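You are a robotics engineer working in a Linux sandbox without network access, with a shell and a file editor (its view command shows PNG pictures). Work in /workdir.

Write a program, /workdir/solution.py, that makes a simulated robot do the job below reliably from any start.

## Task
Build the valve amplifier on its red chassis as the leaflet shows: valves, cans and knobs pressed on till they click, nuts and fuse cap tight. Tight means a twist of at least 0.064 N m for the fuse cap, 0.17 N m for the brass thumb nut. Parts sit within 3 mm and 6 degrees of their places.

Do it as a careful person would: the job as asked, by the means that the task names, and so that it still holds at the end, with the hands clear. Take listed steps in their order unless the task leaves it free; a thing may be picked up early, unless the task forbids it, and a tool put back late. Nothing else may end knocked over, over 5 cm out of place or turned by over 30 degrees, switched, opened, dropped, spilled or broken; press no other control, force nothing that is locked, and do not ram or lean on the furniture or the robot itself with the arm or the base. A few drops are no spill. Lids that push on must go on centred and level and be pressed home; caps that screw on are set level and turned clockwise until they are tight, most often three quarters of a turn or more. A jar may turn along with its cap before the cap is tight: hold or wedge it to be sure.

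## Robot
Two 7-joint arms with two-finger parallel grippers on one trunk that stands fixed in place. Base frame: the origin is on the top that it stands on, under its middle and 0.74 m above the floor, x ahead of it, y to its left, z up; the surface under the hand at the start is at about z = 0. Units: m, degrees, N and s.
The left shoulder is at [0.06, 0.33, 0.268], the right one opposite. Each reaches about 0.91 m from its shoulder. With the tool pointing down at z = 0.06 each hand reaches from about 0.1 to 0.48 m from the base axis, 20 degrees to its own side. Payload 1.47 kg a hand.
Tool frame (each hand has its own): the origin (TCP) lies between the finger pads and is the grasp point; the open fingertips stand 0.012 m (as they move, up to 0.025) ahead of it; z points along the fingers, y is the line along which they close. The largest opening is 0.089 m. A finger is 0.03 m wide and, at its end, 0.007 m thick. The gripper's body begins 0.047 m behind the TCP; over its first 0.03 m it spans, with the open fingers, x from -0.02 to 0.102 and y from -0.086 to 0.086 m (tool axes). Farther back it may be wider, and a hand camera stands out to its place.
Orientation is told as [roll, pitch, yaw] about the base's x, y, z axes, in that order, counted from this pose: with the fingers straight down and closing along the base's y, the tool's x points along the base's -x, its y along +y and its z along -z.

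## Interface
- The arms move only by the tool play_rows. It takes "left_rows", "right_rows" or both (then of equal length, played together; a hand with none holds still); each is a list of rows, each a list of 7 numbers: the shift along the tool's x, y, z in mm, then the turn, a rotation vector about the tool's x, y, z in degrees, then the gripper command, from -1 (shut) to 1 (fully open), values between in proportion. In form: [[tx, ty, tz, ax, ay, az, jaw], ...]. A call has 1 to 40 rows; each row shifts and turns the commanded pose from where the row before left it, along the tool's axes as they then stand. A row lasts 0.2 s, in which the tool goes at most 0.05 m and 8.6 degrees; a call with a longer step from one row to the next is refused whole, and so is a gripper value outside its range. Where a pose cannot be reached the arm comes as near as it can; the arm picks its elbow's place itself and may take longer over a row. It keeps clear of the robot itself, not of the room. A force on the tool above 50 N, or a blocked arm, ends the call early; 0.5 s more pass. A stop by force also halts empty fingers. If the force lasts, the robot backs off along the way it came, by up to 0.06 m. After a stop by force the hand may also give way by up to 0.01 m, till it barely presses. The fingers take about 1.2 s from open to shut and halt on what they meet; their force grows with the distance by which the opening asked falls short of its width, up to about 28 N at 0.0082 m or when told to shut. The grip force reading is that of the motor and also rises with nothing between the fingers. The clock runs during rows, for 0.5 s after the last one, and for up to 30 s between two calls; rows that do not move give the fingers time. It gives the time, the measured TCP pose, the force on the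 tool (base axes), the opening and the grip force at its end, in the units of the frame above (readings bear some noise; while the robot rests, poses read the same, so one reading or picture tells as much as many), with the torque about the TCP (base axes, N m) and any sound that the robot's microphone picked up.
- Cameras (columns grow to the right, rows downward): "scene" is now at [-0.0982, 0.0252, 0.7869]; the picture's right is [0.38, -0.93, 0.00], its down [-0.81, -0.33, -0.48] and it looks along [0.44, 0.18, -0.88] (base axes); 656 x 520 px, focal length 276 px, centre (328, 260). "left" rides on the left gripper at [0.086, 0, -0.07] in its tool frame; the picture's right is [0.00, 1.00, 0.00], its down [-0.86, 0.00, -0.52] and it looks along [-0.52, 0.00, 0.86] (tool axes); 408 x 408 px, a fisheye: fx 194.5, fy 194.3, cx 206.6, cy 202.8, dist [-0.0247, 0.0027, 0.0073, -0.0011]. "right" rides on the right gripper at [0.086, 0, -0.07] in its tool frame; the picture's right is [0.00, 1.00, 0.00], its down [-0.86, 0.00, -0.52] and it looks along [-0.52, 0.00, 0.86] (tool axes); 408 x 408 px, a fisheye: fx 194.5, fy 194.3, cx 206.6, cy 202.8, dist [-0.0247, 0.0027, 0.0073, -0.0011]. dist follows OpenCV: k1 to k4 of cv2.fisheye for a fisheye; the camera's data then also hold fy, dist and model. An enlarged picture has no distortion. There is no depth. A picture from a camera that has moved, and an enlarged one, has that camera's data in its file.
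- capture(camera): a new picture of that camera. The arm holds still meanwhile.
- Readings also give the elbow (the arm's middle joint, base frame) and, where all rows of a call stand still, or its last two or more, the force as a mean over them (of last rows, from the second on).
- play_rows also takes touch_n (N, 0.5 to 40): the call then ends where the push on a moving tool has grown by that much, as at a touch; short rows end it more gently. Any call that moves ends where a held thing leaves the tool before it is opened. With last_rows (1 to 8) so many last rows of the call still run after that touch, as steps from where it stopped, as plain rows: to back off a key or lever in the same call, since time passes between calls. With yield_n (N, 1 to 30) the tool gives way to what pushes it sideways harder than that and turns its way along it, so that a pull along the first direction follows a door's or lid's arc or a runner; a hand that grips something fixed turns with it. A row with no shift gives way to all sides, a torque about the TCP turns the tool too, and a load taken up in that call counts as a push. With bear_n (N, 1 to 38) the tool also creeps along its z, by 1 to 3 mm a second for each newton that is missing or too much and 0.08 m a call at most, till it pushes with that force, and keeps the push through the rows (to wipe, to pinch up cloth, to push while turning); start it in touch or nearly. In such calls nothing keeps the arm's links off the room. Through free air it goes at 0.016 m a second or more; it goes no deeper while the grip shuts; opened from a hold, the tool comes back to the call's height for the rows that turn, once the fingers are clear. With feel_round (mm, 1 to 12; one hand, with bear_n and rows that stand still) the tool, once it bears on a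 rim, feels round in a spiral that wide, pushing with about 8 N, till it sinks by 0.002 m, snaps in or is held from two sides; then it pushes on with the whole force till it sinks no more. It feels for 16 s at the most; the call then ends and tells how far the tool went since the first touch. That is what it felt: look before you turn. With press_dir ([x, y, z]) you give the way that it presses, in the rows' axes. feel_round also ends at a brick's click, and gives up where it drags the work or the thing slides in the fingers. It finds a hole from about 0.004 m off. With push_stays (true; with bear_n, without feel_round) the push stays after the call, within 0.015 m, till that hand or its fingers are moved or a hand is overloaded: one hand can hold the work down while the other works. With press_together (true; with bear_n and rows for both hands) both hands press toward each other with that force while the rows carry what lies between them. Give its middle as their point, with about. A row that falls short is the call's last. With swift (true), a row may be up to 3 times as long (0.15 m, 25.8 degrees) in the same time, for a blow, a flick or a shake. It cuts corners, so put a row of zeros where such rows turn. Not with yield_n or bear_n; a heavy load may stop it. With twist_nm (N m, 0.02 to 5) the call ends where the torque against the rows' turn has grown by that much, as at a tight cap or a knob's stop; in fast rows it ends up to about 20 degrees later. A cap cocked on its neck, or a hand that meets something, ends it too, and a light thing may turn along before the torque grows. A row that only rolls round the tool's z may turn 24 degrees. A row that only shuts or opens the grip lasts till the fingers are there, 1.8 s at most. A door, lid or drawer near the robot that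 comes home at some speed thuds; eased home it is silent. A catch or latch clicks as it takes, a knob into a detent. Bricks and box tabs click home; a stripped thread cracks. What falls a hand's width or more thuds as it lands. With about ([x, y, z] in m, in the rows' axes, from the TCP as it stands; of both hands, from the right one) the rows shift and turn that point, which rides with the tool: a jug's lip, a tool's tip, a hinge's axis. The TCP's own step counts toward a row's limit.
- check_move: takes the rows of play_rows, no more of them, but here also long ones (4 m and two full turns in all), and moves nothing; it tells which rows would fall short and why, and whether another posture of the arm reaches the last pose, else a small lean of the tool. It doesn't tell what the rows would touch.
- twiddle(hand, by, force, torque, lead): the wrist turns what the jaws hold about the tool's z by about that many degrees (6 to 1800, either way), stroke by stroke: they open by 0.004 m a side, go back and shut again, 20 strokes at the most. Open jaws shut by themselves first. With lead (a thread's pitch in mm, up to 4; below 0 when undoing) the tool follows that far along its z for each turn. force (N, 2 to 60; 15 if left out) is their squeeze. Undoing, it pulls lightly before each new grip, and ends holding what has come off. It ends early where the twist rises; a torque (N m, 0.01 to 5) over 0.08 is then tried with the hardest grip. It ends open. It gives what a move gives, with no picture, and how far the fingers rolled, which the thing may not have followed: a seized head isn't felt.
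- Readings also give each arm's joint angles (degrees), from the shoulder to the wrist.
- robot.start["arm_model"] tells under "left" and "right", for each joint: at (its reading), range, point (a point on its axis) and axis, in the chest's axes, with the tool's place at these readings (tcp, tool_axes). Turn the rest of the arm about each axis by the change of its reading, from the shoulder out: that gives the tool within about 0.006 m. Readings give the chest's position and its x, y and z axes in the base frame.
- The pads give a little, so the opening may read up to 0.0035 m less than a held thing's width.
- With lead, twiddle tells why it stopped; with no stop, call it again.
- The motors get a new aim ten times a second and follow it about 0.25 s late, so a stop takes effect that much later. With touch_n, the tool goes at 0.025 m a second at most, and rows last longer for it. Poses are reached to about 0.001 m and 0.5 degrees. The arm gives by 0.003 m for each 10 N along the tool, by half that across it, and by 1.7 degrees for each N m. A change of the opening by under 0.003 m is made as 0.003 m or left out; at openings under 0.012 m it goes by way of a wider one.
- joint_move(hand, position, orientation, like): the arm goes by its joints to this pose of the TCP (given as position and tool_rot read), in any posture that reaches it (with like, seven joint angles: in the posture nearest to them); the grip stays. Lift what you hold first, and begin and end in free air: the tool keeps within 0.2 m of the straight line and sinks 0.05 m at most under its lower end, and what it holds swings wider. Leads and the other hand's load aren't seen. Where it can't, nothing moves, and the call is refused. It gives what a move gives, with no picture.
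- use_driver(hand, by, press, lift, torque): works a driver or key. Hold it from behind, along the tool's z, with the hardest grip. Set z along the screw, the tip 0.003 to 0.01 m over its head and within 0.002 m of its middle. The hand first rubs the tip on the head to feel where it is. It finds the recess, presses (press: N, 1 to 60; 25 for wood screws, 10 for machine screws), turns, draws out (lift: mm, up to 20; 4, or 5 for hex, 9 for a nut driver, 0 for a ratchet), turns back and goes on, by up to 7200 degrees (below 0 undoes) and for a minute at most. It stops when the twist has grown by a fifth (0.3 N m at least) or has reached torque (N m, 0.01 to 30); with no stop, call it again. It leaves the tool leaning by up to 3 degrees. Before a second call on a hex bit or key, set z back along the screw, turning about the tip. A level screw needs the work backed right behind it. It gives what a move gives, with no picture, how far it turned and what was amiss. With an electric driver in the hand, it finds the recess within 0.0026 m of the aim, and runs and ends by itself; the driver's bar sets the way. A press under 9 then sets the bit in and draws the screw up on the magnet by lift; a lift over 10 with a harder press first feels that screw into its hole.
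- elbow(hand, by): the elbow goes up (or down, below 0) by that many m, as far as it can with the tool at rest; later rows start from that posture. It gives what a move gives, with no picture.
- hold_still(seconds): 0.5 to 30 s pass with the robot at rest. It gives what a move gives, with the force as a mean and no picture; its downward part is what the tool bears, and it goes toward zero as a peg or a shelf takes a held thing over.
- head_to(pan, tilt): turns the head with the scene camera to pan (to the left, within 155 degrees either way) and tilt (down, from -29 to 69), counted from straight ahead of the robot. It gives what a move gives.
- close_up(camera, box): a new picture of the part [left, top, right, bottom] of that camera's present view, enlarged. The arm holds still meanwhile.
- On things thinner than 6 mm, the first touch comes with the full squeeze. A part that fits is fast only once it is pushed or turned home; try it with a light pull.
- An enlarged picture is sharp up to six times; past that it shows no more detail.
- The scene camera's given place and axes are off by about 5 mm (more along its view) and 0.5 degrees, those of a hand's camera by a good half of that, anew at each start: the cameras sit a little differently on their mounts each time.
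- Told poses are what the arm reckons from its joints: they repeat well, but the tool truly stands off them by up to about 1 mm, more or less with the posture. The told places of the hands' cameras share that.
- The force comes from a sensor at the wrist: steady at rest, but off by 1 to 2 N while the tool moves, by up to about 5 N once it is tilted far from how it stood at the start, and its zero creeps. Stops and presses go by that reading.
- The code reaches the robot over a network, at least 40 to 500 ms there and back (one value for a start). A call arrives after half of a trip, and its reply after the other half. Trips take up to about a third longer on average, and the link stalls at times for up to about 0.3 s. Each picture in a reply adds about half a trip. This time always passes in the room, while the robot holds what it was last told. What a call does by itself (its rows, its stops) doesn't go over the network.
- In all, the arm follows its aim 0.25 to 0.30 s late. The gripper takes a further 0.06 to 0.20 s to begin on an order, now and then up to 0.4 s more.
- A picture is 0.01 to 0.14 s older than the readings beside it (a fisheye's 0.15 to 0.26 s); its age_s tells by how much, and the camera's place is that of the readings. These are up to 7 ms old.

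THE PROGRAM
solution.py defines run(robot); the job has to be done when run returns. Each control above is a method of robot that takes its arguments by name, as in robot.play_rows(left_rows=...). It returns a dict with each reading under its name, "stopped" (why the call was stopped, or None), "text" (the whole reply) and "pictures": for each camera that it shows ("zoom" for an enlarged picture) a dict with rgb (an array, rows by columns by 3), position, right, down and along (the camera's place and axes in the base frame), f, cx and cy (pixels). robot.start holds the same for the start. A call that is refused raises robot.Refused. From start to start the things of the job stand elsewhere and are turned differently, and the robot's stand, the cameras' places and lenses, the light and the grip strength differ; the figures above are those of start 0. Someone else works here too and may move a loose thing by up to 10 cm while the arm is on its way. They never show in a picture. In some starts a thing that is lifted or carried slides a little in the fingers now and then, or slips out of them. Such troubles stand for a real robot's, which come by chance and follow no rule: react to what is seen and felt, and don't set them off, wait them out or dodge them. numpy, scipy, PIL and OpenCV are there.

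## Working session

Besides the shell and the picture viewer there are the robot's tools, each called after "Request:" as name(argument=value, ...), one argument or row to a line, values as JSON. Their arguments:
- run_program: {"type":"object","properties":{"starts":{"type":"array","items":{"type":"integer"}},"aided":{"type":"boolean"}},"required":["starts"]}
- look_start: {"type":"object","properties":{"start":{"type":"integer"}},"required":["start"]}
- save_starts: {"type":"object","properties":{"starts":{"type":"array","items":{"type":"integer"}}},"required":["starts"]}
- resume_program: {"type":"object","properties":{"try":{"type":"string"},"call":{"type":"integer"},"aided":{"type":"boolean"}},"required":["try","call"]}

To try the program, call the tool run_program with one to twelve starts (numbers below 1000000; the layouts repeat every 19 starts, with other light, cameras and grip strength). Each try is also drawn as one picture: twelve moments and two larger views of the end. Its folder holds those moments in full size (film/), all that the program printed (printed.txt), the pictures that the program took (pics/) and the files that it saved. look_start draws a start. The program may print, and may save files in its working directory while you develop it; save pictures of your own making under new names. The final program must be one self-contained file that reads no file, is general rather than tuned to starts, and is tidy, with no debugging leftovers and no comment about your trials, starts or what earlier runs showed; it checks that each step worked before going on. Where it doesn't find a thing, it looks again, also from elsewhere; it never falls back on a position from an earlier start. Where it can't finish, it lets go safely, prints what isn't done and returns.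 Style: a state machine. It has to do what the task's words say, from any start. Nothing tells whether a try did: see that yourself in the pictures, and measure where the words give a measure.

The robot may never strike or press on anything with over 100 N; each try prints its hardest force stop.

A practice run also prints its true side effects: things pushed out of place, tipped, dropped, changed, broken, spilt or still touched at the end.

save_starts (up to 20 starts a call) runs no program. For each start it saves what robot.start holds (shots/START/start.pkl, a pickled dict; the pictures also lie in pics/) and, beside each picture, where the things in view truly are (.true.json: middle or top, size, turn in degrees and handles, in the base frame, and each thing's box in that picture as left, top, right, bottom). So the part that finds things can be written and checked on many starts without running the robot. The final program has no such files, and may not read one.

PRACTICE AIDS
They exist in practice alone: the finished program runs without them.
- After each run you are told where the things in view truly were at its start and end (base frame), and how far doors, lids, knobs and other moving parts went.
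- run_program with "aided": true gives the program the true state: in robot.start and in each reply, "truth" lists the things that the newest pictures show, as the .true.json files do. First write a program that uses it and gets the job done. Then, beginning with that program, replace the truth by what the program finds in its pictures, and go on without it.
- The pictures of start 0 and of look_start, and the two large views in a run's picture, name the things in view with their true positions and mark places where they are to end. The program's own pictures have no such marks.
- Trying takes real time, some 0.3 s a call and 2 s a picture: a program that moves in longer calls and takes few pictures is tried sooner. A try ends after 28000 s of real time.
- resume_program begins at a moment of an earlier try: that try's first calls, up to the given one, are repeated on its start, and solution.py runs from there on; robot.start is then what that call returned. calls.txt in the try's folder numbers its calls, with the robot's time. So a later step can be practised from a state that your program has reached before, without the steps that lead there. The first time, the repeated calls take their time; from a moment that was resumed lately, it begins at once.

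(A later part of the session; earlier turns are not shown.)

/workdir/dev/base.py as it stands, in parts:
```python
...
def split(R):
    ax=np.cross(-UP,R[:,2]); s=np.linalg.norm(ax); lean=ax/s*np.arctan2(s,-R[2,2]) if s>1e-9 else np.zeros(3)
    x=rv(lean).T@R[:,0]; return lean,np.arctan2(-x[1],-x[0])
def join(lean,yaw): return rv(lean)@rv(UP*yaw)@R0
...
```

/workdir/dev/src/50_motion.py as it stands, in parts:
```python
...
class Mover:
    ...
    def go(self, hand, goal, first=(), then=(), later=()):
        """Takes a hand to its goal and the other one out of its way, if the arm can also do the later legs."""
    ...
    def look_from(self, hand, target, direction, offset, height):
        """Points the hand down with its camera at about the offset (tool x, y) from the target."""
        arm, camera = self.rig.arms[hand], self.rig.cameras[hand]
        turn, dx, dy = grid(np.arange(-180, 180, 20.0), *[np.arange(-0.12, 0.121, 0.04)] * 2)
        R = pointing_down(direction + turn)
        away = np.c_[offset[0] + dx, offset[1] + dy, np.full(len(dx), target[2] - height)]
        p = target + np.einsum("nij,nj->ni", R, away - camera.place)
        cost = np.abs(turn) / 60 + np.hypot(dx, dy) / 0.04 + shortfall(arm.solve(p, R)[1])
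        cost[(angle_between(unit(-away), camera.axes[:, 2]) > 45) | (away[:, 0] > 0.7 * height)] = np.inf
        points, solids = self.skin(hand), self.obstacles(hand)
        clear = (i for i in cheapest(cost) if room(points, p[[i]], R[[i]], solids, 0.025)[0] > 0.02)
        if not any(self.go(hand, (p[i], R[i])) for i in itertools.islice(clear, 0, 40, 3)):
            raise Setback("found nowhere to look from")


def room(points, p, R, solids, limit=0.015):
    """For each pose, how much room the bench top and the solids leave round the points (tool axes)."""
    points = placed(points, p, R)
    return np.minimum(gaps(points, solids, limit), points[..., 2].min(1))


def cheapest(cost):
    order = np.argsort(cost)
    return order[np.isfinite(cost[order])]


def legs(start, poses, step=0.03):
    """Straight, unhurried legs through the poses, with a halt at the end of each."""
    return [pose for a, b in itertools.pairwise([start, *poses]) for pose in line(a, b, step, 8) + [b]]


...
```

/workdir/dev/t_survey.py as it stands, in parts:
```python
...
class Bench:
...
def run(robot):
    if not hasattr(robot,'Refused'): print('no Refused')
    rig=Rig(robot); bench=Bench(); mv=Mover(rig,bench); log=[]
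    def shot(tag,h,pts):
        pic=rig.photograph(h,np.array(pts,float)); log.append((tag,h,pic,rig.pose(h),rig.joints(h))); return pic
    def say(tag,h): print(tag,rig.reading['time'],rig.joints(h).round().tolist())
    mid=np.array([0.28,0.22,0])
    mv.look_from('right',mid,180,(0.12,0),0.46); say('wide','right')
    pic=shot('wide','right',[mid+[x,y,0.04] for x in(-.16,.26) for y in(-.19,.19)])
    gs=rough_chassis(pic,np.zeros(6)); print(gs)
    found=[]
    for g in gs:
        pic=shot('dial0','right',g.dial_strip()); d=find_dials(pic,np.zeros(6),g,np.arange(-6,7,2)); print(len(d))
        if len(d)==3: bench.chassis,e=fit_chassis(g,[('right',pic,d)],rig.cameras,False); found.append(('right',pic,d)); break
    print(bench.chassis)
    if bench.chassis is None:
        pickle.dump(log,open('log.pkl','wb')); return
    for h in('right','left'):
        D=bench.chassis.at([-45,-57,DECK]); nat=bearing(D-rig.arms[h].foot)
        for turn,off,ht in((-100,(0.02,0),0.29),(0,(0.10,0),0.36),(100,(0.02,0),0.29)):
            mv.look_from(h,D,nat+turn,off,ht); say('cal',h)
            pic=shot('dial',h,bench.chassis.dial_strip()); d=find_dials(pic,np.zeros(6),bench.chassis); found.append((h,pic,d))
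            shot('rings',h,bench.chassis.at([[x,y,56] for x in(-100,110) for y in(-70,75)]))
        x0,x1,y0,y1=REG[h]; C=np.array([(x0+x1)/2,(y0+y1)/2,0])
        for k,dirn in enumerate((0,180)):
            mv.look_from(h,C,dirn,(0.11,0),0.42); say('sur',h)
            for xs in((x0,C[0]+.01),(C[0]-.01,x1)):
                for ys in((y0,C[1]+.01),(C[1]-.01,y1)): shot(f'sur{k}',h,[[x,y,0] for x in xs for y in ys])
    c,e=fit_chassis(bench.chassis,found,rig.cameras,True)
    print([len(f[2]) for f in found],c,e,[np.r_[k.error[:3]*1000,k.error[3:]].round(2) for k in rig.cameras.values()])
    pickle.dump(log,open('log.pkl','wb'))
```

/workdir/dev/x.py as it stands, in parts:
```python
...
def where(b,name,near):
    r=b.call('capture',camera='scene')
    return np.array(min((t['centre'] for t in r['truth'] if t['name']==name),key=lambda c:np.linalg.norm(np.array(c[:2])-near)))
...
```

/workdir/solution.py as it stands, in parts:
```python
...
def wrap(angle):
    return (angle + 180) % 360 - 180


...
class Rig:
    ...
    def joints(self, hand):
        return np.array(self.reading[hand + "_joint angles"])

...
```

Request:
run_program(
  starts=[100,101,102,103],
)

```text
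start 100: the program ran to its end; ended at 43 s after 53 calls; force stops 0; side effects: none; picture: runs/015_start100/film.png
truly, at the start (base frame, m): amplifier chassis middle [0.275, 0.225, 0.077], turned -90.0 degrees; fuse middle [0.23, 0.01, 0.025], turned -90.0 degrees; valve guard middle [0.375, -0.07, 0.02], turned -90.0 degrees; small valve middle [0.318, 0.461, 0.019], turned -171.0 degrees; screening can middle [0.284, 0.377, 0.014], turned -90.0 degrees; power valve middle [0.305, 0.01, 0.053], turned -90.0 degrees; small valve middle [0.399, 0.41, 0.02], turned -167.0 degrees; screening can middle [0.323, 0.581, 0.023], turned 68.0 degrees; power valve middle [0.305, -0.07, 0.053], turned -90.0 degrees; rectifier valve middle [0.293, -0.122, 0.024], turned 21.0 degrees; cream knob middle [0.221, 0.503, 0.019], turned -80.0 degrees; cream knob middle [0.179, 0.6, 0.014], turned -36.0 degrees; cream knob middle [0.234, 0.396, 0.019], turned 85.0 degrees; fuse cap middle [0.253, -0.073, 0.021], turned -85.0 degrees; brass thumb nut middle [0.255, -0.199, 0.016], turned -16.0 degrees; brass thumb nut middle [0.079, -0.127, 0.007], turned 168.0 degrees
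truly, at the end (base frame, m): amplifier chassis middle [0.275, 0.225, 0.077], turned -90.0 degrees; fuse middle [0.23, 0.01, 0.025], turned -90.0 degrees; valve guard middle [0.375, -0.07, 0.02], turned -90.0 degrees; small valve middle [0.318, 0.461, 0.019], turned -171.0 degrees; screening can middle [0.284, 0.377, 0.014], turned -90.0 degrees; power valve middle [0.305, 0.01, 0.053], turned -90.0 degrees; small valve middle [0.399, 0.41, 0.02], turned -167.0 degrees; screening can middle [0.323, 0.581, 0.023], turned 68.0 degrees; power valve middle [0.305, -0.07, 0.053], turned -90.0 degrees; rectifier valve middle [0.293, -0.122, 0.024], turned 21.0 degrees; cream knob middle [0.221, 0.503, 0.019], turned -80.0 degrees; cream knob middle [0.179, 0.6, 0.014], turned -36.0 degrees; cream knob middle [0.234, 0.396, 0.019], turned 85.0 degrees; fuse cap middle [0.253, -0.073, 0.021], turned -85.0 degrees; brass thumb nut middle [0.255, -0.199, 0.016], turned -16.0 degrees; brass thumb nut middle [0.079, -0.127, 0.007], turned 168.0 degrees
wide 2.6 [55.0, 29.0, 28.0, 53.0, -13.0, 100.0, -102.0]
[Chassis(x=0.27399998903274536, y=0.22599998116493225, yaw=90.0), Chassis(x=0.27399998903274536, y=0.22599998116493225, yaw=270.0)]
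0
3
Chassis(x=np.float64(0.27256393540751916), y=np.float64(0.22520708663496616), yaw=np.float64(269.7165882459084))
cal 6.3 [55.0, 21.0, 20.0, 92.0, -7.0, 68.0, -40.0]
cal 9.2 [70.0, 34.0, 9.0, 59.0, -5.0, 87.0, 42.0]
cal 12.8 [50.0, 40.0, 28.0, 65.0, -18.0, 79.0, -101.0]
sur 16.9 [26.0, -36.0, 13.0, 128.0, 8.0, 88.0, 36.0]
sur 21.7 [74.0, -42.0, -14.0, 131.0, -10.0, 90.0, -117.0]
cal 26.6 [16.0, -65.0, -12.0, 163.0, -11.0, 82.0, -108.0]
cal 29.8 [-12.0, -67.0, 17.0, 150.0, 16.0, 96.0, -24.0]
cal 33.5 [-7.0, -76.0, 32.0, 160.0, 31.0, 92.0, 83.0]
sur 36.6 [-6.0, -36.0, -19.0, 127.0, -11.0, 88.0, -21.0]
sur 41.4 [-56.0, -42.0, 10.0, 132.0, 7.0, 90.0, 132.0]
[3, 3, 3, 3, 3, 3, 3] Chassis(x=np.float64(0.2742416682154892), y=np.float64(0.22392380891287553), yaw=np.float64(269.54790831018244)) 0.0002966165020038556 [array([-0.84, -0.3 ,  1.46,  0.09,  0.3 ,  0.19]), array([-2.07,  1.11,  4.97,  0.19,  0.1 ,  0.24])]

start 101: the program crashed; ended at 12 s after 23 calls; force stops 0; side effects: none; picture: runs/015_start101/film.png
truly, at the start (base frame, m): amplifier chassis middle [0.252, 0.224, 0.077], turned -99.0 degrees; fuse middle [0.23, 0.01, 0.025], turned -90.0 degrees; valve guard middle [0.375, -0.07, 0.02], turned -90.0 degrees; small valve middle [0.115, 0.547, 0.011], turned -48.0 degrees; screening can middle [0.406, 0.494, 0.023], turned -16.0 degrees; power valve middle [0.305, -0.024, 0.024], turned -7.0 degrees; small valve middle [0.26, 0.587, 0.019], turned -20.0 degrees; screening can middle [0.236, 0.412, 0.023], turned -19.0 degrees; power valve middle [0.305, -0.07, 0.053], turned -90.0 degrees; rectifier valve middle [0.304, -0.187, 0.024], turned -10.0 degrees; cream knob middle [0.262, 0.533, 0.019], turned -2.0 degrees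; cream knob middle [0.208, 0.549, 0.019], turned -170.0 degrees; cream knob middle [0.383, 0.645, 0.01], turned -13.0 degrees; fuse cap middle [0.171, -0.113, 0.011], turned -167.0 degrees; brass thumb nut middle [0.267, -0.122, 0.016], turned 104.0 degrees; brass thumb nut middle [0.216, -0.184, 0.016], turned 76.0 degrees
truly, at the end (base frame, m): amplifier chassis middle [0.252, 0.224, 0.077], turned -99.0 degrees; fuse middle [0.23, 0.01, 0.025], turned -90.0 degrees; valve guard middle [0.375, -0.07, 0.02], turned -90.0 degrees; small valve middle [0.115, 0.547, 0.011], turned -48.0 degrees; screening can middle [0.406, 0.494, 0.023], turned -16.0 degrees; power valve middle [0.305, -0.024, 0.024], turned -7.0 degrees; small valve middle [0.26, 0.587, 0.019], turned -20.0 degrees; screening can middle [0.236, 0.412, 0.023], turned -19.0 degrees; power valve middle [0.305, -0.07, 0.053], turned -90.0 degrees; rectifier valve middle [0.304, -0.187, 0.024], turned -10.0 degrees; cream knob middle [0.262, 0.533, 0.019], turned -2.0 degrees; cream knob middle [0.208, 0.549, 0.019], turned -170.0 degrees; cream knob middle [0.383, 0.645, 0.01], turned -13.0 degrees; fuse cap middle [0.171, -0.113, 0.011], turned -167.0 degrees; brass thumb nut middle [0.267, -0.122, 0.016], turned 104.0 degrees; brass thumb nut middle [0.216, -0.184, 0.016], turned 76.0 degrees
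wide 3.5 [59.0, 28.0, 22.0, 54.0, -10.0, 100.0, -104.0]
[Chassis(x=0.2581785321235657, y=0.22990667819976807, yaw=80.83765411376953), Chassis(x=0.2581785321235657, y=0.22990667819976807, yaw=260.83765411376953)]
0
3
Chassis(x=np.float64(0.256801816908929), y=np.float64(0.22196774520185591), yaw=np.float64(260.54776385451373))
cal 7.0 [55.0, 41.0, 26.0, 63.0, -17.0, 79.0, -138.0]
Traceback (most recent call last):
  File "solution.py", line 682, in run
    mv.look_from(h,D,nat+turn,off,ht); say('cal',h)
    ~~~~~~~~~~~~^^^^^^^^^^^^^^^^^^^^^
  File "solution.py", line 632, in look_from
    raise Setback("found nowhere to look from")
<run_path>.Setback: found nowhere to look from

start 102: the program ran to its end; ended at 37 s after 52 calls; force stops 0; side effects: none; picture: runs/015_start102/film.png
truly, at the start (base frame, m): amplifier chassis middle [0.306, 0.222, 0.077], turned 5.0 degrees; fuse middle [0.237, 0.011, 0.025], turned -91.0 degrees; valve guard middle [0.381, -0.07, 0.02], turned -91.0 degrees; small valve middle [0.269, 0.432, 0.019], turned 162.0 degrees; screening can middle [0.301, 0.588, 0.023], turned 137.0 degrees; power valve middle [0.255, -0.172, 0.024], turned 10.0 degrees; small valve middle [0.383, 0.343, 0.011], turned 141.0 degrees; screening can middle [0.393, 0.593, 0.023], turned 124.0 degrees; power valve middle [0.329, -0.042, 0.024], turned 38.0 degrees; rectifier valve middle [0.271, -0.106, 0.024], turned -122.0 degrees; cream knob middle [0.138, 0.45, 0.01], turned -123.0 degrees; cream knob middle [0.356, 0.463, 0.019], turned -89.0 degrees; cream knob middle [0.394, 0.526, 0.019], turned 63.0 degrees; fuse cap middle [0.219, -0.075, 0.021], turned -34.0 degrees; brass thumb nut middle [0.318, -0.198, 0.016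], turned 135.0 degrees; brass thumb nut middle [0.322, 0.076, 0.011], turned 174.0 degrees
truly, at the end (base frame, m): amplifier chassis middle [0.306, 0.222, 0.077], turned 5.0 degrees; fuse middle [0.237, 0.011, 0.025], turned -91.0 degrees; valve guard middle [0.381, -0.07, 0.02], turned -91.0 degrees; small valve middle [0.269, 0.432, 0.019], turned 162.0 degrees; screening can middle [0.301, 0.588, 0.023], turned 137.0 degrees; power valve middle [0.255, -0.172, 0.024], turned 10.0 degrees; small valve middle [0.383, 0.343, 0.011], turned 141.0 degrees; screening can middle [0.393, 0.593, 0.023], turned 124.0 degrees; power valve middle [0.329, -0.042, 0.024], turned 38.0 degrees; rectifier valve middle [0.271, -0.106, 0.024], turned -122.0 degrees; cream knob middle [0.138, 0.45, 0.01], turned -123.0 degrees; cream knob middle [0.356, 0.463, 0.019], turned -89.0 degrees; cream knob middle [0.394, 0.526, 0.019], turned 63.0 degrees; fuse cap middle [0.219, -0.075, 0.021], turned -34.0 degrees; brass thumb nut middle [0.318, -0.198, 0.016], turned 135.0 degrees; brass thumb nut middle [0.322, 0.076, 0.011], turned 174.0 degrees
wide 2.4 [63.0, 27.0, 14.0, 54.0, -6.0, 100.0, -106.0]
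[Chassis(x=0.30896127223968506, y=0.22174635529518127, yaw=5.3558244705200195), Chassis(x=0.30896127223968506, y=0.22174635529518127, yaw=185.35582447052002)]
3
Chassis(x=np.float64(0.3092043237791979), y=np.float64(0.22244166358563283), yaw=np.float64(4.7892836993473376))
cal 6.5 [88.0, 20.0, -19.0, 92.0, 7.0, 68.0, 121.0]
cal 9.5 [71.0, 14.0, -4.0, 88.0, 0.0, 78.0, -0.0]
cal 12.0 [58.0, 15.0, 2.0, 99.0, 0.0, 66.0, -106.0]
sur 15.3 [41.0, -34.0, 3.0, 127.0, 1.0, 87.0, 43.0]
sur 19.1 [92.0, -47.0, -24.0, 130.0, -17.0, 94.0, -107.0]
cal 23.5 [31.0, -37.0, -5.0, 150.0, -3.0, 66.0, -110.0]
cal 26.2 [11.0, -43.0, 21.0, 140.0, 14.0, 80.0, -14.0]
cal 28.7 [-8.0, -57.0, 47.0, 148.0, 38.0, 82.0, 76.0]
sur 31.8 [-23.0, -33.0, -8.0, 127.0, -4.0, 86.0, -29.0]
sur 35.7 [-70.0, -44.0, 19.0, 132.0, 13.0, 91.0, 124.0]
[3, 3, 3, 3, 3, 3, 3] Chassis(x=np.float64(0.30584871709402994), y=np.float64(0.22248459001359092), yaw=np.float64(4.948401871379978)) 0.0007087156419594033 [array([ 1.31, -1.65,  1.45, -0.07, -0.27, -0.2 ]), array([  2.42,   0.61, -10.7 ,   0.05,  -0.08,  -0.17])]

start 103: the program ran to its end; ended at 41 s after 52 calls; force stops 0; side effects: none; picture: runs/015_start103/film.png
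truly, at the start (base frame, m): amplifier chassis middle [0.311, 0.188, 0.077], turned 174.0 degrees; fuse middle [0.23, 0.01, 0.025], turned -90.0 degrees; valve guard middle [0.375, -0.07, 0.02], turned -90.0 degrees; small valve middle [0.332, 0.318, 0.011], turned -94.0 degrees; screening can middle [0.322, 0.563, 0.023], turned 2.0 degrees; power valve middle [0.322, 0.044, 0.024], turned 28.0 degrees; small valve middle [0.358, 0.34, 0.011], turned 52.0 degrees; screening can middle [0.374, 0.569, 0.023], turned 162.0 degrees; power valve middle [0.307, -0.109, 0.025], turned 68.0 degrees; rectifier valve middle [0.21, -0.268, 0.015], turned -154.0 degrees; cream knob middle [0.249, 0.532, 0.019], turned 150.0 degrees; cream knob middle [0.196, 0.479, 0.019], turned 24.0 degrees; cream knob middle [0.303, 0.612, 0.014], turned -109.0 degrees; fuse cap middle [0.235, -0.098, 0.02], turned -42.0 degrees; brass thumb nut middle [0.208, -0.16, 0.016], turned -130.0 degrees; brass thumb nut middle [0.178, -0.061, 0.01], turned 30.0 degrees
truly, at the end (base frame, m): amplifier chassis middle [0.311, 0.188, 0.077], turned 174.0 degrees; fuse middle [0.23, 0.01, 0.025], turned -90.0 degrees; valve guard middle [0.375, -0.07, 0.02], turned -90.0 degrees; small valve middle [0.332, 0.318, 0.011], turned -94.0 degrees; screening can middle [0.322, 0.563, 0.023], turned 2.0 degrees; power valve middle [0.322, 0.044, 0.024], turned 28.0 degrees; small valve middle [0.358, 0.34, 0.011], turned 52.0 degrees; screening can middle [0.374, 0.569, 0.023], turned 162.0 degrees; power valve middle [0.307, -0.109, 0.025], turned 68.0 degrees; rectifier valve middle [0.21, -0.268, 0.015], turned -154.0 degrees; cream knob middle [0.249, 0.532, 0.019], turned 150.0 degrees; cream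 knob middle [0.196, 0.479, 0.019], turned 24.0 degrees; cream knob middle [0.303, 0.612, 0.014], turned -109.0 degrees; fuse cap middle [0.235, -0.098, 0.02], turned -42.0 degrees; brass thumb nut middle [0.208, -0.16, 0.016], turned -130.0 degrees; brass thumb nut middle [0.178, -0.061, 0.01], turned 30.0 degrees
wide 2.6 [58.0, 28.0, 22.0, 54.0, -10.0, 100.0, -104.0]
[Chassis(x=0.31600406765937805, y=0.18760892748832703, yaw=173.75808715820312), Chassis(x=0.31600406765937805, y=0.18760892748832703, yaw=353.7580871582031)]
3
Chassis(x=np.float64(0.31417487927619914), y=np.float64(0.18824227115626108), yaw=np.float64(173.85499954153426))
cal 6.9 [75.0, 43.0, -13.0, 58.0, 9.0, 81.0, 102.0]
cal 10.0 [60.0, 46.0, 4.0, 40.0, -3.0, 94.0, 0.0]
cal 12.8 [49.0, 40.0, 17.0, 63.0, -11.0, 79.0, -97.0]
sur 16.7 [34.0, -35.0, 7.0, 128.0, 4.0, 87.0, 40.0]
sur 21.2 [82.0, -44.0, -19.0, 131.0, -13.0, 91.0, -112.0]
cal 25.9 [4.0, -36.0, 1.0, 150.0, 1.0, 66.0, -72.0]
cal 28.5 [-6.0, -31.0, 18.0, 134.0, 9.0, 76.0, -9.0]
cal 31.2 [-18.0, -41.0, 40.0, 145.0, 26.0, 71.0, 68.0]
sur 34.9 [-23.0, -34.0, -8.0, 127.0, -4.0, 86.0, -29.0]
sur 40.0 [-71.0, -45.0, 20.0, 131.0, 14.0, 92.0, 123.0]
[3, 3, 3, 3, 3, 3, 3] Chassis(x=np.float64(0.3107642776764661), y=np.float64(0.18837177822026857), yaw=np.float64(173.63700261746345)) 0.0003384933687365648 [array([-0.46, -2.38, -0.61,  0.08, -0.1 ,  0.16]), array([ 2.18, -2.01, -0.43,  0.1 , -0.28,  0.07])]
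```

```bash
cd /workdir; cat > dev/wrap.py <<'EOF'


# ---- development wrapper
import pickle as _pk, time as _tm, traceback as _tb
class _W:
    def __init__(s,robot):
        s._r=robot; s.start=robot.start; s.Refused=robot.Refused; s.n=0; s.f=open('log.txt','w'); s.t=0
    def note(s,*a): print(f'   [{s.n}]',*a,file=s.f,flush=True)
    def __getattr__(s,name):
        def f(**kw):
            try: r=getattr(s._r,name)(**kw)
            except s._r.Refused as e: s.note('REFUSED',name,e); raise
            s.n+=1
            hs=[h for h in('left','right') if h+'_rows' in kw or kw.get('hand')==h]
            a={k:(len(v) if k.endswith('rows') and not isinstance(v,int) else np.round(v,2).tolist() if not isinstance(v,(str,bool)) else v) for k,v in kw.items() if k!='box'}
            ex=[l[:330].split('; the commanded')[0] for l in r['text'].split('\n') if not l.startswith(('left_','right_','time','chest','head pan','left joints','right joints'))]
            o=''
            if 'left_position' in r:
                s.t=r['time']
                for h in hs: o+=f" {h[0].upper()} {(np.array(r[h+'_position'])*1000).round(1).tolist()} {r[h+'_tool_rot']} F{r[h+'_ft_force']} T{r[h+'_wrist_torque']} w{r[h+'_grip_width']*1000:.1f}/{r[h+'_grip_force']} q{np.round(r[h+'_joint angles']).astype(int).tolist()}"
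            print(s.n,f'{s.t:.1f}',name,' '.join(f'{k}={v}' for k,v in a.items()),o.replace(', ',','),*(ex if name!='close_up' else []),file=s.f,flush=True)
            return r
        return f
_run=run
def run(robot):
    global DEV
    DEV=_W(robot)
    try: _run(DEV)
    except Exception:
        print(_tb.format_exc()[-700:])
EOF
python3 - <<'EOF'
s=open('dev/src/50_motion.py').read()
s=s.replace('''        clear = (i for i in cheapest(cost) if room(points, p[[i]], R[[i]], solids, 0.025)[0] > 0.02)
        if not any(self.go(hand, (p[i], R[i])) for i in itertools.islice(clear, 0, 40, 3)):
''','''        options = best_of(cost, p, R, lambda rows: np.where(room(points, p[rows], R[rows], solids, 0.03) > 0.025, 0, np.inf))
        if not any(self.go(hand, (p[i], R[i])) for i, _ in itertools.islice(options, 12)):
''')
a=s.index('def cheapest'); b=s.index('def legs')
s=s[:a]+'''def best_of(cost, p, R, extra_cost, patience=3000):
    """Yields (index, total cost) of poses, best first. The extra cost, slow to work out, is only asked for
    where it can matter. A caller who asks for more did not like the last pose, so its likes are put back."""
    total, known = cost.astype(float), np.zeros(len(cost), bool)
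    while len(total) and np.isfinite(total.min()):
        best = total.argmin()
        if known[best]:
            yield best, total[best]
            total += 0.7 * ((np.linalg.norm(p - p[best], axis=1) < 0.05) & (np.abs(R - R[best]).max((1, 2)) < 0.3))
            total[best] = np.inf
        elif known.sum() > patience:
            total[~known] = np.inf
        else:
            rows = np.argsort(np.where(known, np.inf, total))[:60]
            rows = rows[~known[rows] & np.isfinite(total[rows])]
            total[rows] += extra_cost(rows)
            known[rows] = True


'''+s[b:]
open('dev/src/50_motion.py','w').write(s)
s=open('dev/t_survey.py').read()
s=s.replace("def say(tag,h): print(tag,rig.reading['time'],rig.joints(h).round().tolist())","def say(tag,h): pickle.dump(log,open('log.pkl','wb'))").replace("; print(gs)","").replace("; print(len(d))","").replace("    print(bench.chassis)\n","").replace("found],c,e,","found],np.round([c.x*1e3,c.y*1e3,wrap(c.yaw),e*1e3],2),")
open('dev/t_survey.py','w').write(s)
EOF
cat dev/src/{00_head,10_robot,20_chassis,50_motion}.py dev/t_survey.py dev/wrap.py > solution.py; python3 -c "import solution"
```

```text
(no output)
```

Request:
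run_program(
  starts=[101,104,105,106,107,108,109,110],
)

```text
start 101: the program ran to its end; ended at 47 s after 64 calls; force stops 0; side effects: none; picture: runs/016_start101/film.png
truly, at the start (base frame, m): amplifier chassis middle [0.252, 0.224, 0.077], turned -99.0 degrees; fuse middle [0.23, 0.01, 0.025], turned -90.0 degrees; valve guard middle [0.375, -0.07, 0.02], turned -90.0 degrees; small valve middle [0.115, 0.547, 0.011], turned -48.0 degrees; screening can middle [0.406, 0.494, 0.023], turned -16.0 degrees; power valve middle [0.305, -0.024, 0.024], turned -7.0 degrees; small valve middle [0.26, 0.587, 0.019], turned -20.0 degrees; screening can middle [0.236, 0.412, 0.023], turned -19.0 degrees; power valve middle [0.305, -0.07, 0.053], turned -90.0 degrees; rectifier valve middle [0.304, -0.187, 0.024], turned -10.0 degrees; cream knob middle [0.262, 0.533, 0.019], turned -2.0 degrees; cream knob middle [0.208, 0.549, 0.019], turned -170.0 degrees; cream knob middle [0.383, 0.645, 0.01], turned -13.0 degrees; fuse cap middle [0.171, -0.113, 0.011], turned -167.0 degrees; brass thumb nut middle [0.267, -0.122, 0.016], turned 104.0 degrees; brass thumb nut middle [0.216, -0.184, 0.016], turned 76.0 degrees
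truly, at the end (base frame, m): amplifier chassis middle [0.252, 0.224, 0.077], turned -99.0 degrees; fuse middle [0.23, 0.01, 0.025], turned -90.0 degrees; valve guard middle [0.375, -0.07, 0.02], turned -90.0 degrees; small valve middle [0.115, 0.547, 0.011], turned -48.0 degrees; screening can middle [0.406, 0.494, 0.023], turned -16.0 degrees; power valve middle [0.305, -0.024, 0.024], turned -7.0 degrees; small valve middle [0.26, 0.587, 0.019], turned -20.0 degrees; screening can middle [0.236, 0.412, 0.023], turned -19.0 degrees; power valve middle [0.305, -0.07, 0.053], turned -90.0 degrees; rectifier valve middle [0.304, -0.187, 0.024], turned -10.0 degrees; cream knob middle [0.262, 0.533, 0.019], turned -2.0 degrees; cream knob middle [0.208, 0.549, 0.019], turned -170.0 degrees; cream knob middle [0.383, 0.645, 0.01], turned -13.0 degrees; fuse cap middle [0.171, -0.113, 0.011], turned -167.0 degrees; brass thumb nut middle [0.267, -0.122, 0.016], turned 104.0 degrees; brass thumb nut middle [0.216, -0.184, 0.016], turned 76.0 degrees
[3, 3, 3, 1, 3, 3, 3] [252.14 224.31 -99.4    0.97] [array([ 0.06,  1.79,  2.6 ,  0.18, -0.22, -0.19]), array([-0.43, -1.84, -5.39,  0.1 ,  0.26,  0.09])]

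start 104: the program ran to its end; ended at 33 s after 53 calls; force stops 0; side effects: none; picture: runs/016_start104/film.png
truly, at the start (base frame, m): amplifier chassis middle [0.275, 0.225, 0.077], turned -90.0 degrees; valve guard middle [0.375, -0.07, 0.02], turned -90.0 degrees; small valve middle [0.299, 0.568, 0.02], turned 13.0 degrees; screening can middle [0.318, 0.453, 0.023], turned 24.0 degrees; power valve middle [0.305, 0.01, 0.053], turned -90.0 degrees; small valve middle [0.212, 0.497, 0.02], turned 141.0 degrees; screening can middle [0.406, 0.601, 0.023], turned 46.0 degrees; power valve middle [0.318, -0.1, 0.024], turned 115.0 degrees; rectifier valve middle [0.28, -0.169, 0.023], turned 43.0 degrees; cream knob middle [0.2, 0.609, 0.014], turned 32.0 degrees; cream knob middle [0.341, 0.399, 0.019], turned -147.0 degrees; cream knob middle [0.255, 0.451, 0.019], turned 135.0 degrees; fuse cap middle [0.217, -0.092, 0.02], turned 4.0 degrees; brass thumb nut middle [0.261, -0.106, 0.016], turned 107.0 degrees; brass thumb nut middle [0.26, -0.058, 0.016], turned -162.0 degrees; blue plug middle [0.447, 0.503, 0.015], turned 35.0 degrees
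truly, at the end (base frame, m): amplifier chassis middle [0.275, 0.225, 0.077], turned -90.0 degrees; valve guard middle [0.375, -0.07, 0.02], turned -90.0 degrees; small valve middle [0.299, 0.568, 0.02], turned 13.0 degrees; screening can middle [0.318, 0.453, 0.023], turned 24.0 degrees; power valve middle [0.305, 0.01, 0.053], turned -90.0 degrees; small valve middle [0.212, 0.497, 0.02], turned 141.0 degrees; screening can middle [0.406, 0.601, 0.023], turned 46.0 degrees; power valve middle [0.318, -0.1, 0.024], turned 115.0 degrees; rectifier valve middle [0.28, -0.169, 0.023], turned 43.0 degrees; cream knob middle [0.2, 0.609, 0.014], turned 32.0 degrees; cream knob middle [0.341, 0.399, 0.019], turned -147.0 degrees; cream knob middle [0.255, 0.451, 0.019], turned 135.0 degrees; fuse cap middle [0.217, -0.092, 0.02], turned 4.0 degrees; brass thumb nut middle [0.261, -0.106, 0.016], turned 107.0 degrees; brass thumb nut middle [0.26, -0.058, 0.016], turned -162.0 degrees; small valve board middle [0.293, 0.497, 0.009], turned -87.0 degrees
[3, 3, 3, 3, 3, 3, 3] [275.53 225.68 -89.32   0.56] [array([ 3.3 ,  4.67,  6.48,  0.1 , -0.58, -1.24]), array([-0.08,  1.  ,  1.16, -0.25,  0.16, -0.82])]

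start 105: the program ran to its end; ended at 38 s after 53 calls; force stops 0; side effects: none; picture: runs/016_start105/film.png
truly, at the start (base frame, m): amplifier chassis middle [0.29, 0.231, 0.077], turned -147.0 degrees; fuse middle [0.23, 0.01, 0.025], turned -90.0 degrees; valve guard middle [0.375, -0.07, 0.02], turned -90.0 degrees; small valve middle [0.338, 0.464, 0.02], turned 93.0 degrees; screening can middle [0.337, 0.552, 0.023], turned 47.0 degrees; power valve middle [0.305, 0.01, 0.053], turned -90.0 degrees; small valve middle [0.296, 0.461, 0.019], turned 30.0 degrees; screening can middle [0.363, 0.41, 0.023], turned -174.0 degrees; power valve middle [0.284, -0.094, 0.024], turned 51.0 degrees; rectifier valve middle [0.144, -0.038, 0.015], turned -62.0 degrees; cream knob middle [0.147, 0.535, 0.01], turned 135.0 degrees; cream knob middle [0.386, 0.466, 0.019], turned 139.0 degrees; cream knob middle [0.205, 0.571, 0.019], turned -149.0 degrees; fuse cap middle [0.347, -0.247, 0.011], turned 97.0 degrees; brass thumb nut middle [0.22, -0.2, 0.016], turned -179.0 degrees; brass thumb nut middle [0.28, -0.211, 0.011], turned -112.0 degrees
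truly, at the end (base frame, m): amplifier chassis middle [0.29, 0.231, 0.077], turned -147.0 degrees; fuse middle [0.23, 0.01, 0.025], turned -90.0 degrees; valve guard middle [0.375, -0.07, 0.02], turned -90.0 degrees; small valve middle [0.338, 0.464, 0.02], turned 93.0 degrees; screening can middle [0.337, 0.552, 0.023], turned 47.0 degrees; power valve middle [0.305, 0.01, 0.053], turned -90.0 degrees; small valve middle [0.296, 0.461, 0.019], turned 30.0 degrees; screening can middle [0.363, 0.41, 0.023], turned -174.0 degrees; power valve middle [0.284, -0.094, 0.024], turned 51.0 degrees; rectifier valve middle [0.144, -0.038, 0.015], turned -62.0 degrees; cream knob middle [0.147, 0.535, 0.01], turned 135.0 degrees; cream knob middle [0.386, 0.466, 0.019], turned 139.0 degrees; cream knob middle [0.205, 0.571, 0.019], turned -149.0 degrees; fuse cap middle [0.347, -0.247, 0.011], turned 97.0 degrees; brass thumb nut middle [0.22, -0.2, 0.016], turned -179.0 degrees; brass thumb nut middle [0.28, -0.211, 0.011], turned -112.0 degrees
[3, 3, 3, 3, 3, 3, 3] [ 290.51  231.7  -146.43    0.53] [array([-1.95, -1.77,  5.58,  0.06,  0.03, -0.27]), array([-3.  , -1.32, -7.15, -0.3 ,  0.17, -0.45])]

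start 106: the program ran to its end; ended at 37 s after 53 calls; force stops 0; side effects: none; picture: runs/016_start106/film.png
truly, at the start (base frame, m): amplifier chassis middle [0.275, 0.225, 0.077], turned -90.0 degrees; fuse middle [0.23, 0.01, 0.025], turned -90.0 degrees; valve guard middle [0.375, -0.07, 0.02], turned -90.0 degrees; small valve middle [0.287, 0.472, 0.02], turned -138.0 degrees; screening can middle [0.227, 0.551, 0.023], turned 60.0 degrees; power valve middle [0.313, -0.023, 0.024], turned 0.0 degrees; small valve middle [0.343, 0.578, 0.02], turned -180.0 degrees; screening can middle [0.304, 0.537, 0.023], turned 85.0 degrees; power valve middle [0.305, -0.07, 0.053], turned -90.0 degrees; rectifier valve middle [0.305, -0.15, 0.047], turned -90.0 degrees; cream knob middle [0.381, 0.413, 0.019], turned -172.0 degrees; cream knob middle [0.342, 0.435, 0.019], turned 100.0 degrees; cream knob middle [0.393, 0.472, 0.019], turned -45.0 degrees; fuse cap middle [0.235, -0.201, 0.021], turned -95.0 degrees; brass thumb nut middle [0.292, -0.212, 0.01], turned 2.0 degrees; brass thumb nut middle [0.192, -0.155, 0.016], turned 65.0 degrees
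truly, at the end (base frame, m): amplifier chassis middle [0.275, 0.225, 0.077], turned -90.0 degrees; fuse middle [0.23, 0.01, 0.025], turned -90.0 degrees; valve guard middle [0.375, -0.07, 0.02], turned -90.0 degrees; small valve middle [0.287, 0.472, 0.02], turned -138.0 degrees; screening can middle [0.227, 0.551, 0.023], turned 60.0 degrees; power valve middle [0.313, -0.023, 0.024], turned 0.0 degrees; small valve middle [0.343, 0.578, 0.02], turned -180.0 degrees; screening can middle [0.304, 0.537, 0.023], turned 85.0 degrees; power valve middle [0.305, -0.07, 0.053], turned -90.0 degrees; rectifier valve middle [0.305, -0.15, 0.047], turned -90.0 degrees; cream knob middle [0.381, 0.413, 0.019], turned -172.0 degrees; cream knob middle [0.342, 0.435, 0.019], turned 100.0 degrees; cream knob middle [0.393, 0.472, 0.019], turned -45.0 degrees; fuse cap middle [0.235, -0.201, 0.021], turned -95.0 degrees; brass thumb nut middle [0.292, -0.212, 0.01], turned 2.0 degrees; brass thumb nut middle [0.192, -0.155, 0.016], turned 65.0 degrees
[3, 3, 3, 3, 3, 3, 3] [274.78 225.8  -89.43   1.38] [array([ 2.21,  1.02, -0.71,  0.04, -0.13, -0.7 ]), array([-2.53, -4.45,  0.61, -0.42,  0.48, -0.64])]

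start 107: the program ran to its end; ended at 36 s after 53 calls; force stops 0; side effects: none; picture: runs/016_start107/film.png
truly, at the start (base frame, m): amplifier chassis middle [0.275, 0.225, 0.077], turned -90.0 degrees; fuse middle [0.23, 0.01, 0.025], turned -90.0 degrees; valve guard middle [0.375, -0.07, 0.02], turned -90.0 degrees; small valve middle [0.346, 0.47, 0.02], turned -36.0 degrees; screening can middle [0.361, 0.392, 0.023], turned -177.0 degrees; power valve middle [0.31, 0.048, 0.024], turned -128.0 degrees; small valve middle [0.246, 0.422, 0.02], turned 46.0 degrees; screening can middle [0.278, 0.596, 0.023], turned 35.0 degrees; power valve middle [0.282, -0.103, 0.025], turned -107.0 degrees; rectifier valve middle [0.1, -0.044, 0.015], turned -10.0 degrees; cream knob middle [0.393, 0.583, 0.019], turned -1.0 degrees; cream knob middle [0.196, 0.587, 0.019], turned -77.0 degrees; cream knob middle [0.294, 0.541, 0.019], turned 147.0 degrees; fuse cap middle [0.23, -0.045, 0.025], turned -90.0 degrees; brass thumb nut middle [0.254, -0.2, 0.016], turned 58.0 degrees; brass thumb nut middle [0.223, -0.129, 0.016], turned 3.0 degrees
truly, at the end (base frame, m): amplifier chassis middle [0.275, 0.225, 0.077], turned -90.0 degrees; fuse middle [0.23, 0.01, 0.025], turned -90.0 degrees; valve guard middle [0.375, -0.07, 0.02], turned -90.0 degrees; small valve middle [0.346, 0.47, 0.02], turned -36.0 degrees; screening can middle [0.361, 0.392, 0.023], turned -177.0 degrees; power valve middle [0.31, 0.048, 0.024], turned -128.0 degrees; small valve middle [0.246, 0.422, 0.02], turned 46.0 degrees; screening can middle [0.278, 0.596, 0.023], turned 35.0 degrees; power valve middle [0.282, -0.103, 0.025], turned -107.0 degrees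; rectifier valve middle [0.1, -0.044, 0.015], turned -10.0 degrees; cream knob middle [0.393, 0.583, 0.019], turned -1.0 degrees; cream knob middle [0.196, 0.587, 0.019], turned -77.0 degrees; cream knob middle [0.294, 0.541, 0.019], turned 147.0 degrees; fuse cap middle [0.23, -0.045, 0.025], turned -90.0 degrees; brass thumb nut middle [0.254, -0.2, 0.016], turned 58.0 degrees; brass thumb nut middle [0.223, -0.129, 0.016], turned 3.0 degrees
[3, 3, 3, 3, 3, 3, 3] [274.77 224.14 -90.36   0.42] [array([ 0.94, -0.91, -1.47,  0.09,  0.5 ,  0.46]), array([1.44, 1.36, 3.  , 0.16, 0.1 , 0.22])]

start 108: the program ran to its end; ended at 35 s after 52 calls; force stops 0; side effects: none; picture: runs/016_start108/film.png
truly, at the start (base frame, m): amplifier chassis middle [0.303, 0.228, 0.077], turned 16.0 degrees; fuse middle [0.23, 0.01, 0.025], turned -90.0 degrees; valve guard middle [0.375, -0.07, 0.02], turned -90.0 degrees; small valve middle [0.223, 0.313, 0.011], turned -80.0 degrees; screening can middle [0.357, 0.609, 0.021], turned -31.0 degrees; power valve middle [0.305, 0.01, 0.053], turned -90.0 degrees; small valve middle [0.345, 0.53, 0.02], turned -65.0 degrees; screening can middle [0.414, 0.43, 0.022], turned 66.0 degrees; power valve middle [0.257, -0.143, 0.024], turned 52.0 degrees; rectifier valve middle [0.251, -0.06, 0.024], turned -119.0 degrees; cream knob middle [0.259, 0.593, 0.019], turned 26.0 degrees; cream knob middle [0.196, 0.491, 0.019], turned -40.0 degrees; cream knob middle [0.244, 0.515, 0.019], turned -173.0 degrees; fuse cap middle [0.172, -0.041, 0.011], turned 170.0 degrees; brass thumb nut middle [0.199, -0.111, 0.016], turned -32.0 degrees; brass thumb nut middle [0.202, -0.183, 0.016], turned -162.0 degrees
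truly, at the end (base frame, m): amplifier chassis middle [0.303, 0.228, 0.077], turned 16.0 degrees; fuse middle [0.23, 0.01, 0.025], turned -90.0 degrees; valve guard middle [0.375, -0.07, 0.02], turned -90.0 degrees; small valve middle [0.223, 0.313, 0.011], turned -80.0 degrees; screening can middle [0.357, 0.609, 0.021], turned -31.0 degrees; power valve middle [0.305, 0.01, 0.053], turned -90.0 degrees; small valve middle [0.345, 0.53, 0.02], turned -65.0 degrees; screening can middle [0.414, 0.43, 0.022], turned 66.0 degrees; power valve middle [0.257, -0.143, 0.024], turned 52.0 degrees; rectifier valve middle [0.251, -0.06, 0.024], turned -119.0 degrees; cream knob middle [0.259, 0.593, 0.019], turned 26.0 degrees; cream knob middle [0.196, 0.491, 0.019], turned -40.0 degrees; cream knob middle [0.244, 0.515, 0.019], turned -173.0 degrees; fuse cap middle [0.172, -0.041, 0.011], turned 170.0 degrees; brass thumb nut middle [0.199, -0.111, 0.016], turned -32.0 degrees; brass thumb nut middle [0.202, -0.183, 0.016], turned -162.0 degrees
[3, 3, 3, 3, 3, 3, 3] [303.19 227.42  15.92   0.49] [array([ 2.03, -1.38,  3.53,  0.19,  0.04, -0.41]), array([ 0.6 , -0.77,  3.17,  0.03,  0.27, -0.39])]

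start 109: the program ran to its end; ended at 38 s after 53 calls; force stops 0; side effects: none; picture: runs/016_start109/film.png
truly, at the start (base frame, m): amplifier chassis middle [0.275, 0.225, 0.077], turned -90.0 degrees; valve guard middle [0.375, -0.07, 0.02], turned -90.0 degrees; small valve middle [0.208, 0.442, 0.02], turned 170.0 degrees; screening can middle [0.372, 0.391, 0.023], turned -17.0 degrees; power valve middle [0.305, 0.01, 0.053], turned -90.0 degrees; small valve middle [0.303, 0.465, 0.02], turned 107.0 degrees; screening can middle [0.241, 0.6, 0.023], turned 23.0 degrees; power valve middle [0.084, -0.108, 0.016], turned -169.0 degrees; rectifier valve middle [0.294, -0.108, 0.024], turned -121.0 degrees; cream knob middle [0.303, 0.611, 0.014], turned -10.0 degrees; cream knob middle [0.249, 0.511, 0.019], turned -53.0 degrees; cream knob middle [0.199, 0.401, 0.019], turned 89.0 degrees; fuse cap middle [0.222, -0.196, 0.021], turned 82.0 degrees; brass thumb nut middle [0.292, -0.186, 0.016], turned -96.0 degrees; brass thumb nut middle [0.23, -0.155, 0.016], turned -90.0 degrees; amplifier leaflet middle [0.561, 0.18, 0.133], turned -80.0 degrees
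truly, at the end (base frame, m): amplifier chassis middle [0.275, 0.225, 0.077], turned -90.0 degrees; valve guard middle [0.375, -0.07, 0.02], turned -90.0 degrees; small valve middle [0.208, 0.442, 0.02], turned 170.0 degrees; screening can middle [0.372, 0.391, 0.023], turned -17.0 degrees; power valve middle [0.305, 0.01, 0.053], turned -90.0 degrees; small valve middle [0.303, 0.465, 0.02], turned 107.0 degrees; screening can middle [0.241, 0.6, 0.023], turned 23.0 degrees; power valve middle [0.084, -0.108, 0.016], turned -169.0 degrees; rectifier valve middle [0.294, -0.108, 0.024], turned -121.0 degrees; cream knob middle [0.303, 0.611, 0.014], turned -10.0 degrees; cream knob middle [0.249, 0.511, 0.019], turned -53.0 degrees; cream knob middle [0.199, 0.401, 0.019], turned 89.0 degrees; fuse cap middle [0.222, -0.196, 0.021], turned 82.0 degrees; brass thumb nut middle [0.292, -0.186, 0.016], turned -96.0 degrees; brass thumb nut middle [0.23, -0.155, 0.016], turned -90.0 degrees; small valve board middle [0.3, 0.495, 0.009], turned -90.0 degrees
[3, 3, 3, 3, 3, 3, 3] [273.72 223.78 -90.96   0.45] [array([-1.39, -2.74,  1.75, -0.94,  0.26,  0.97]), array([-0.38,  0.24,  0.27,  0.16,  0.18,  0.94])]

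start 110: the program ran to its end; ended at 37 s after 52 calls; force stops 0; side effects: none; picture: runs/016_start110/film.png
truly, at the start (base frame, m): amplifier chassis middle [0.292, 0.208, 0.077], turned 22.0 degrees; fuse middle [0.23, 0.01, 0.025], turned -90.0 degrees; valve guard middle [0.375, -0.07, 0.02], turned -90.0 degrees; small valve middle [0.277, 0.595, 0.019], turned 7.0 degrees; screening can middle [0.216, 0.594, 0.023], turned 80.0 degrees; power valve middle [0.313, -0.023, 0.024], turned 117.0 degrees; small valve middle [0.408, 0.451, 0.02], turned -85.0 degrees; screening can middle [0.259, 0.333, 0.014], turned 59.0 degrees; power valve middle [0.305, -0.07, 0.053], turned -90.0 degrees; rectifier valve middle [0.211, -0.122, 0.024], turned 13.0 degrees; cream knob middle [0.406, 0.581, 0.019], turned -118.0 degrees; cream knob middle [0.236, 0.446, 0.019], turned 25.0 degrees; cream knob middle [0.323, 0.523, 0.019], turned 18.0 degrees; fuse cap middle [0.324, -0.264, 0.011], turned 90.0 degrees; brass thumb nut middle [0.18, -0.062, 0.009], turned -57.0 degrees; brass thumb nut middle [0.178, -0.181, 0.011], turned 84.0 degrees
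truly, at the end (base frame, m): amplifier chassis middle [0.292, 0.208, 0.077], turned 22.0 degrees; fuse middle [0.23, 0.01, 0.025], turned -90.0 degrees; valve guard middle [0.375, -0.07, 0.02], turned -90.0 degrees; small valve middle [0.277, 0.595, 0.019], turned 7.0 degrees; screening can middle [0.216, 0.594, 0.023], turned 80.0 degrees; power valve middle [0.313, -0.023, 0.024], turned 117.0 degrees; small valve middle [0.408, 0.451, 0.02], turned -85.0 degrees; screening can middle [0.259, 0.333, 0.014], turned 59.0 degrees; power valve middle [0.305, -0.07, 0.053], turned -90.0 degrees; rectifier valve middle [0.211, -0.122, 0.024], turned 13.0 degrees; cream knob middle [0.406, 0.581, 0.019], turned -118.0 degrees; cream knob middle [0.236, 0.446, 0.019], turned 25.0 degrees; cream knob middle [0.323, 0.523, 0.019], turned 18.0 degrees; fuse cap middle [0.324, -0.264, 0.011], turned 90.0 degrees; brass thumb nut middle [0.18, -0.062, 0.009], turned -57.0 degrees; brass thumb nut middle [0.178, -0.181, 0.011], turned 84.0 degrees
[3, 3, 3, 3, 3, 3, 3] [292.84 208.28  22.21   1.  ] [array([-0.41,  0.57,  2.4 ,  0.18,  0.01,  0.6 ]), array([ 0.3 , -3.84, -0.32, -0.23, -0.11,  0.35])]
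```

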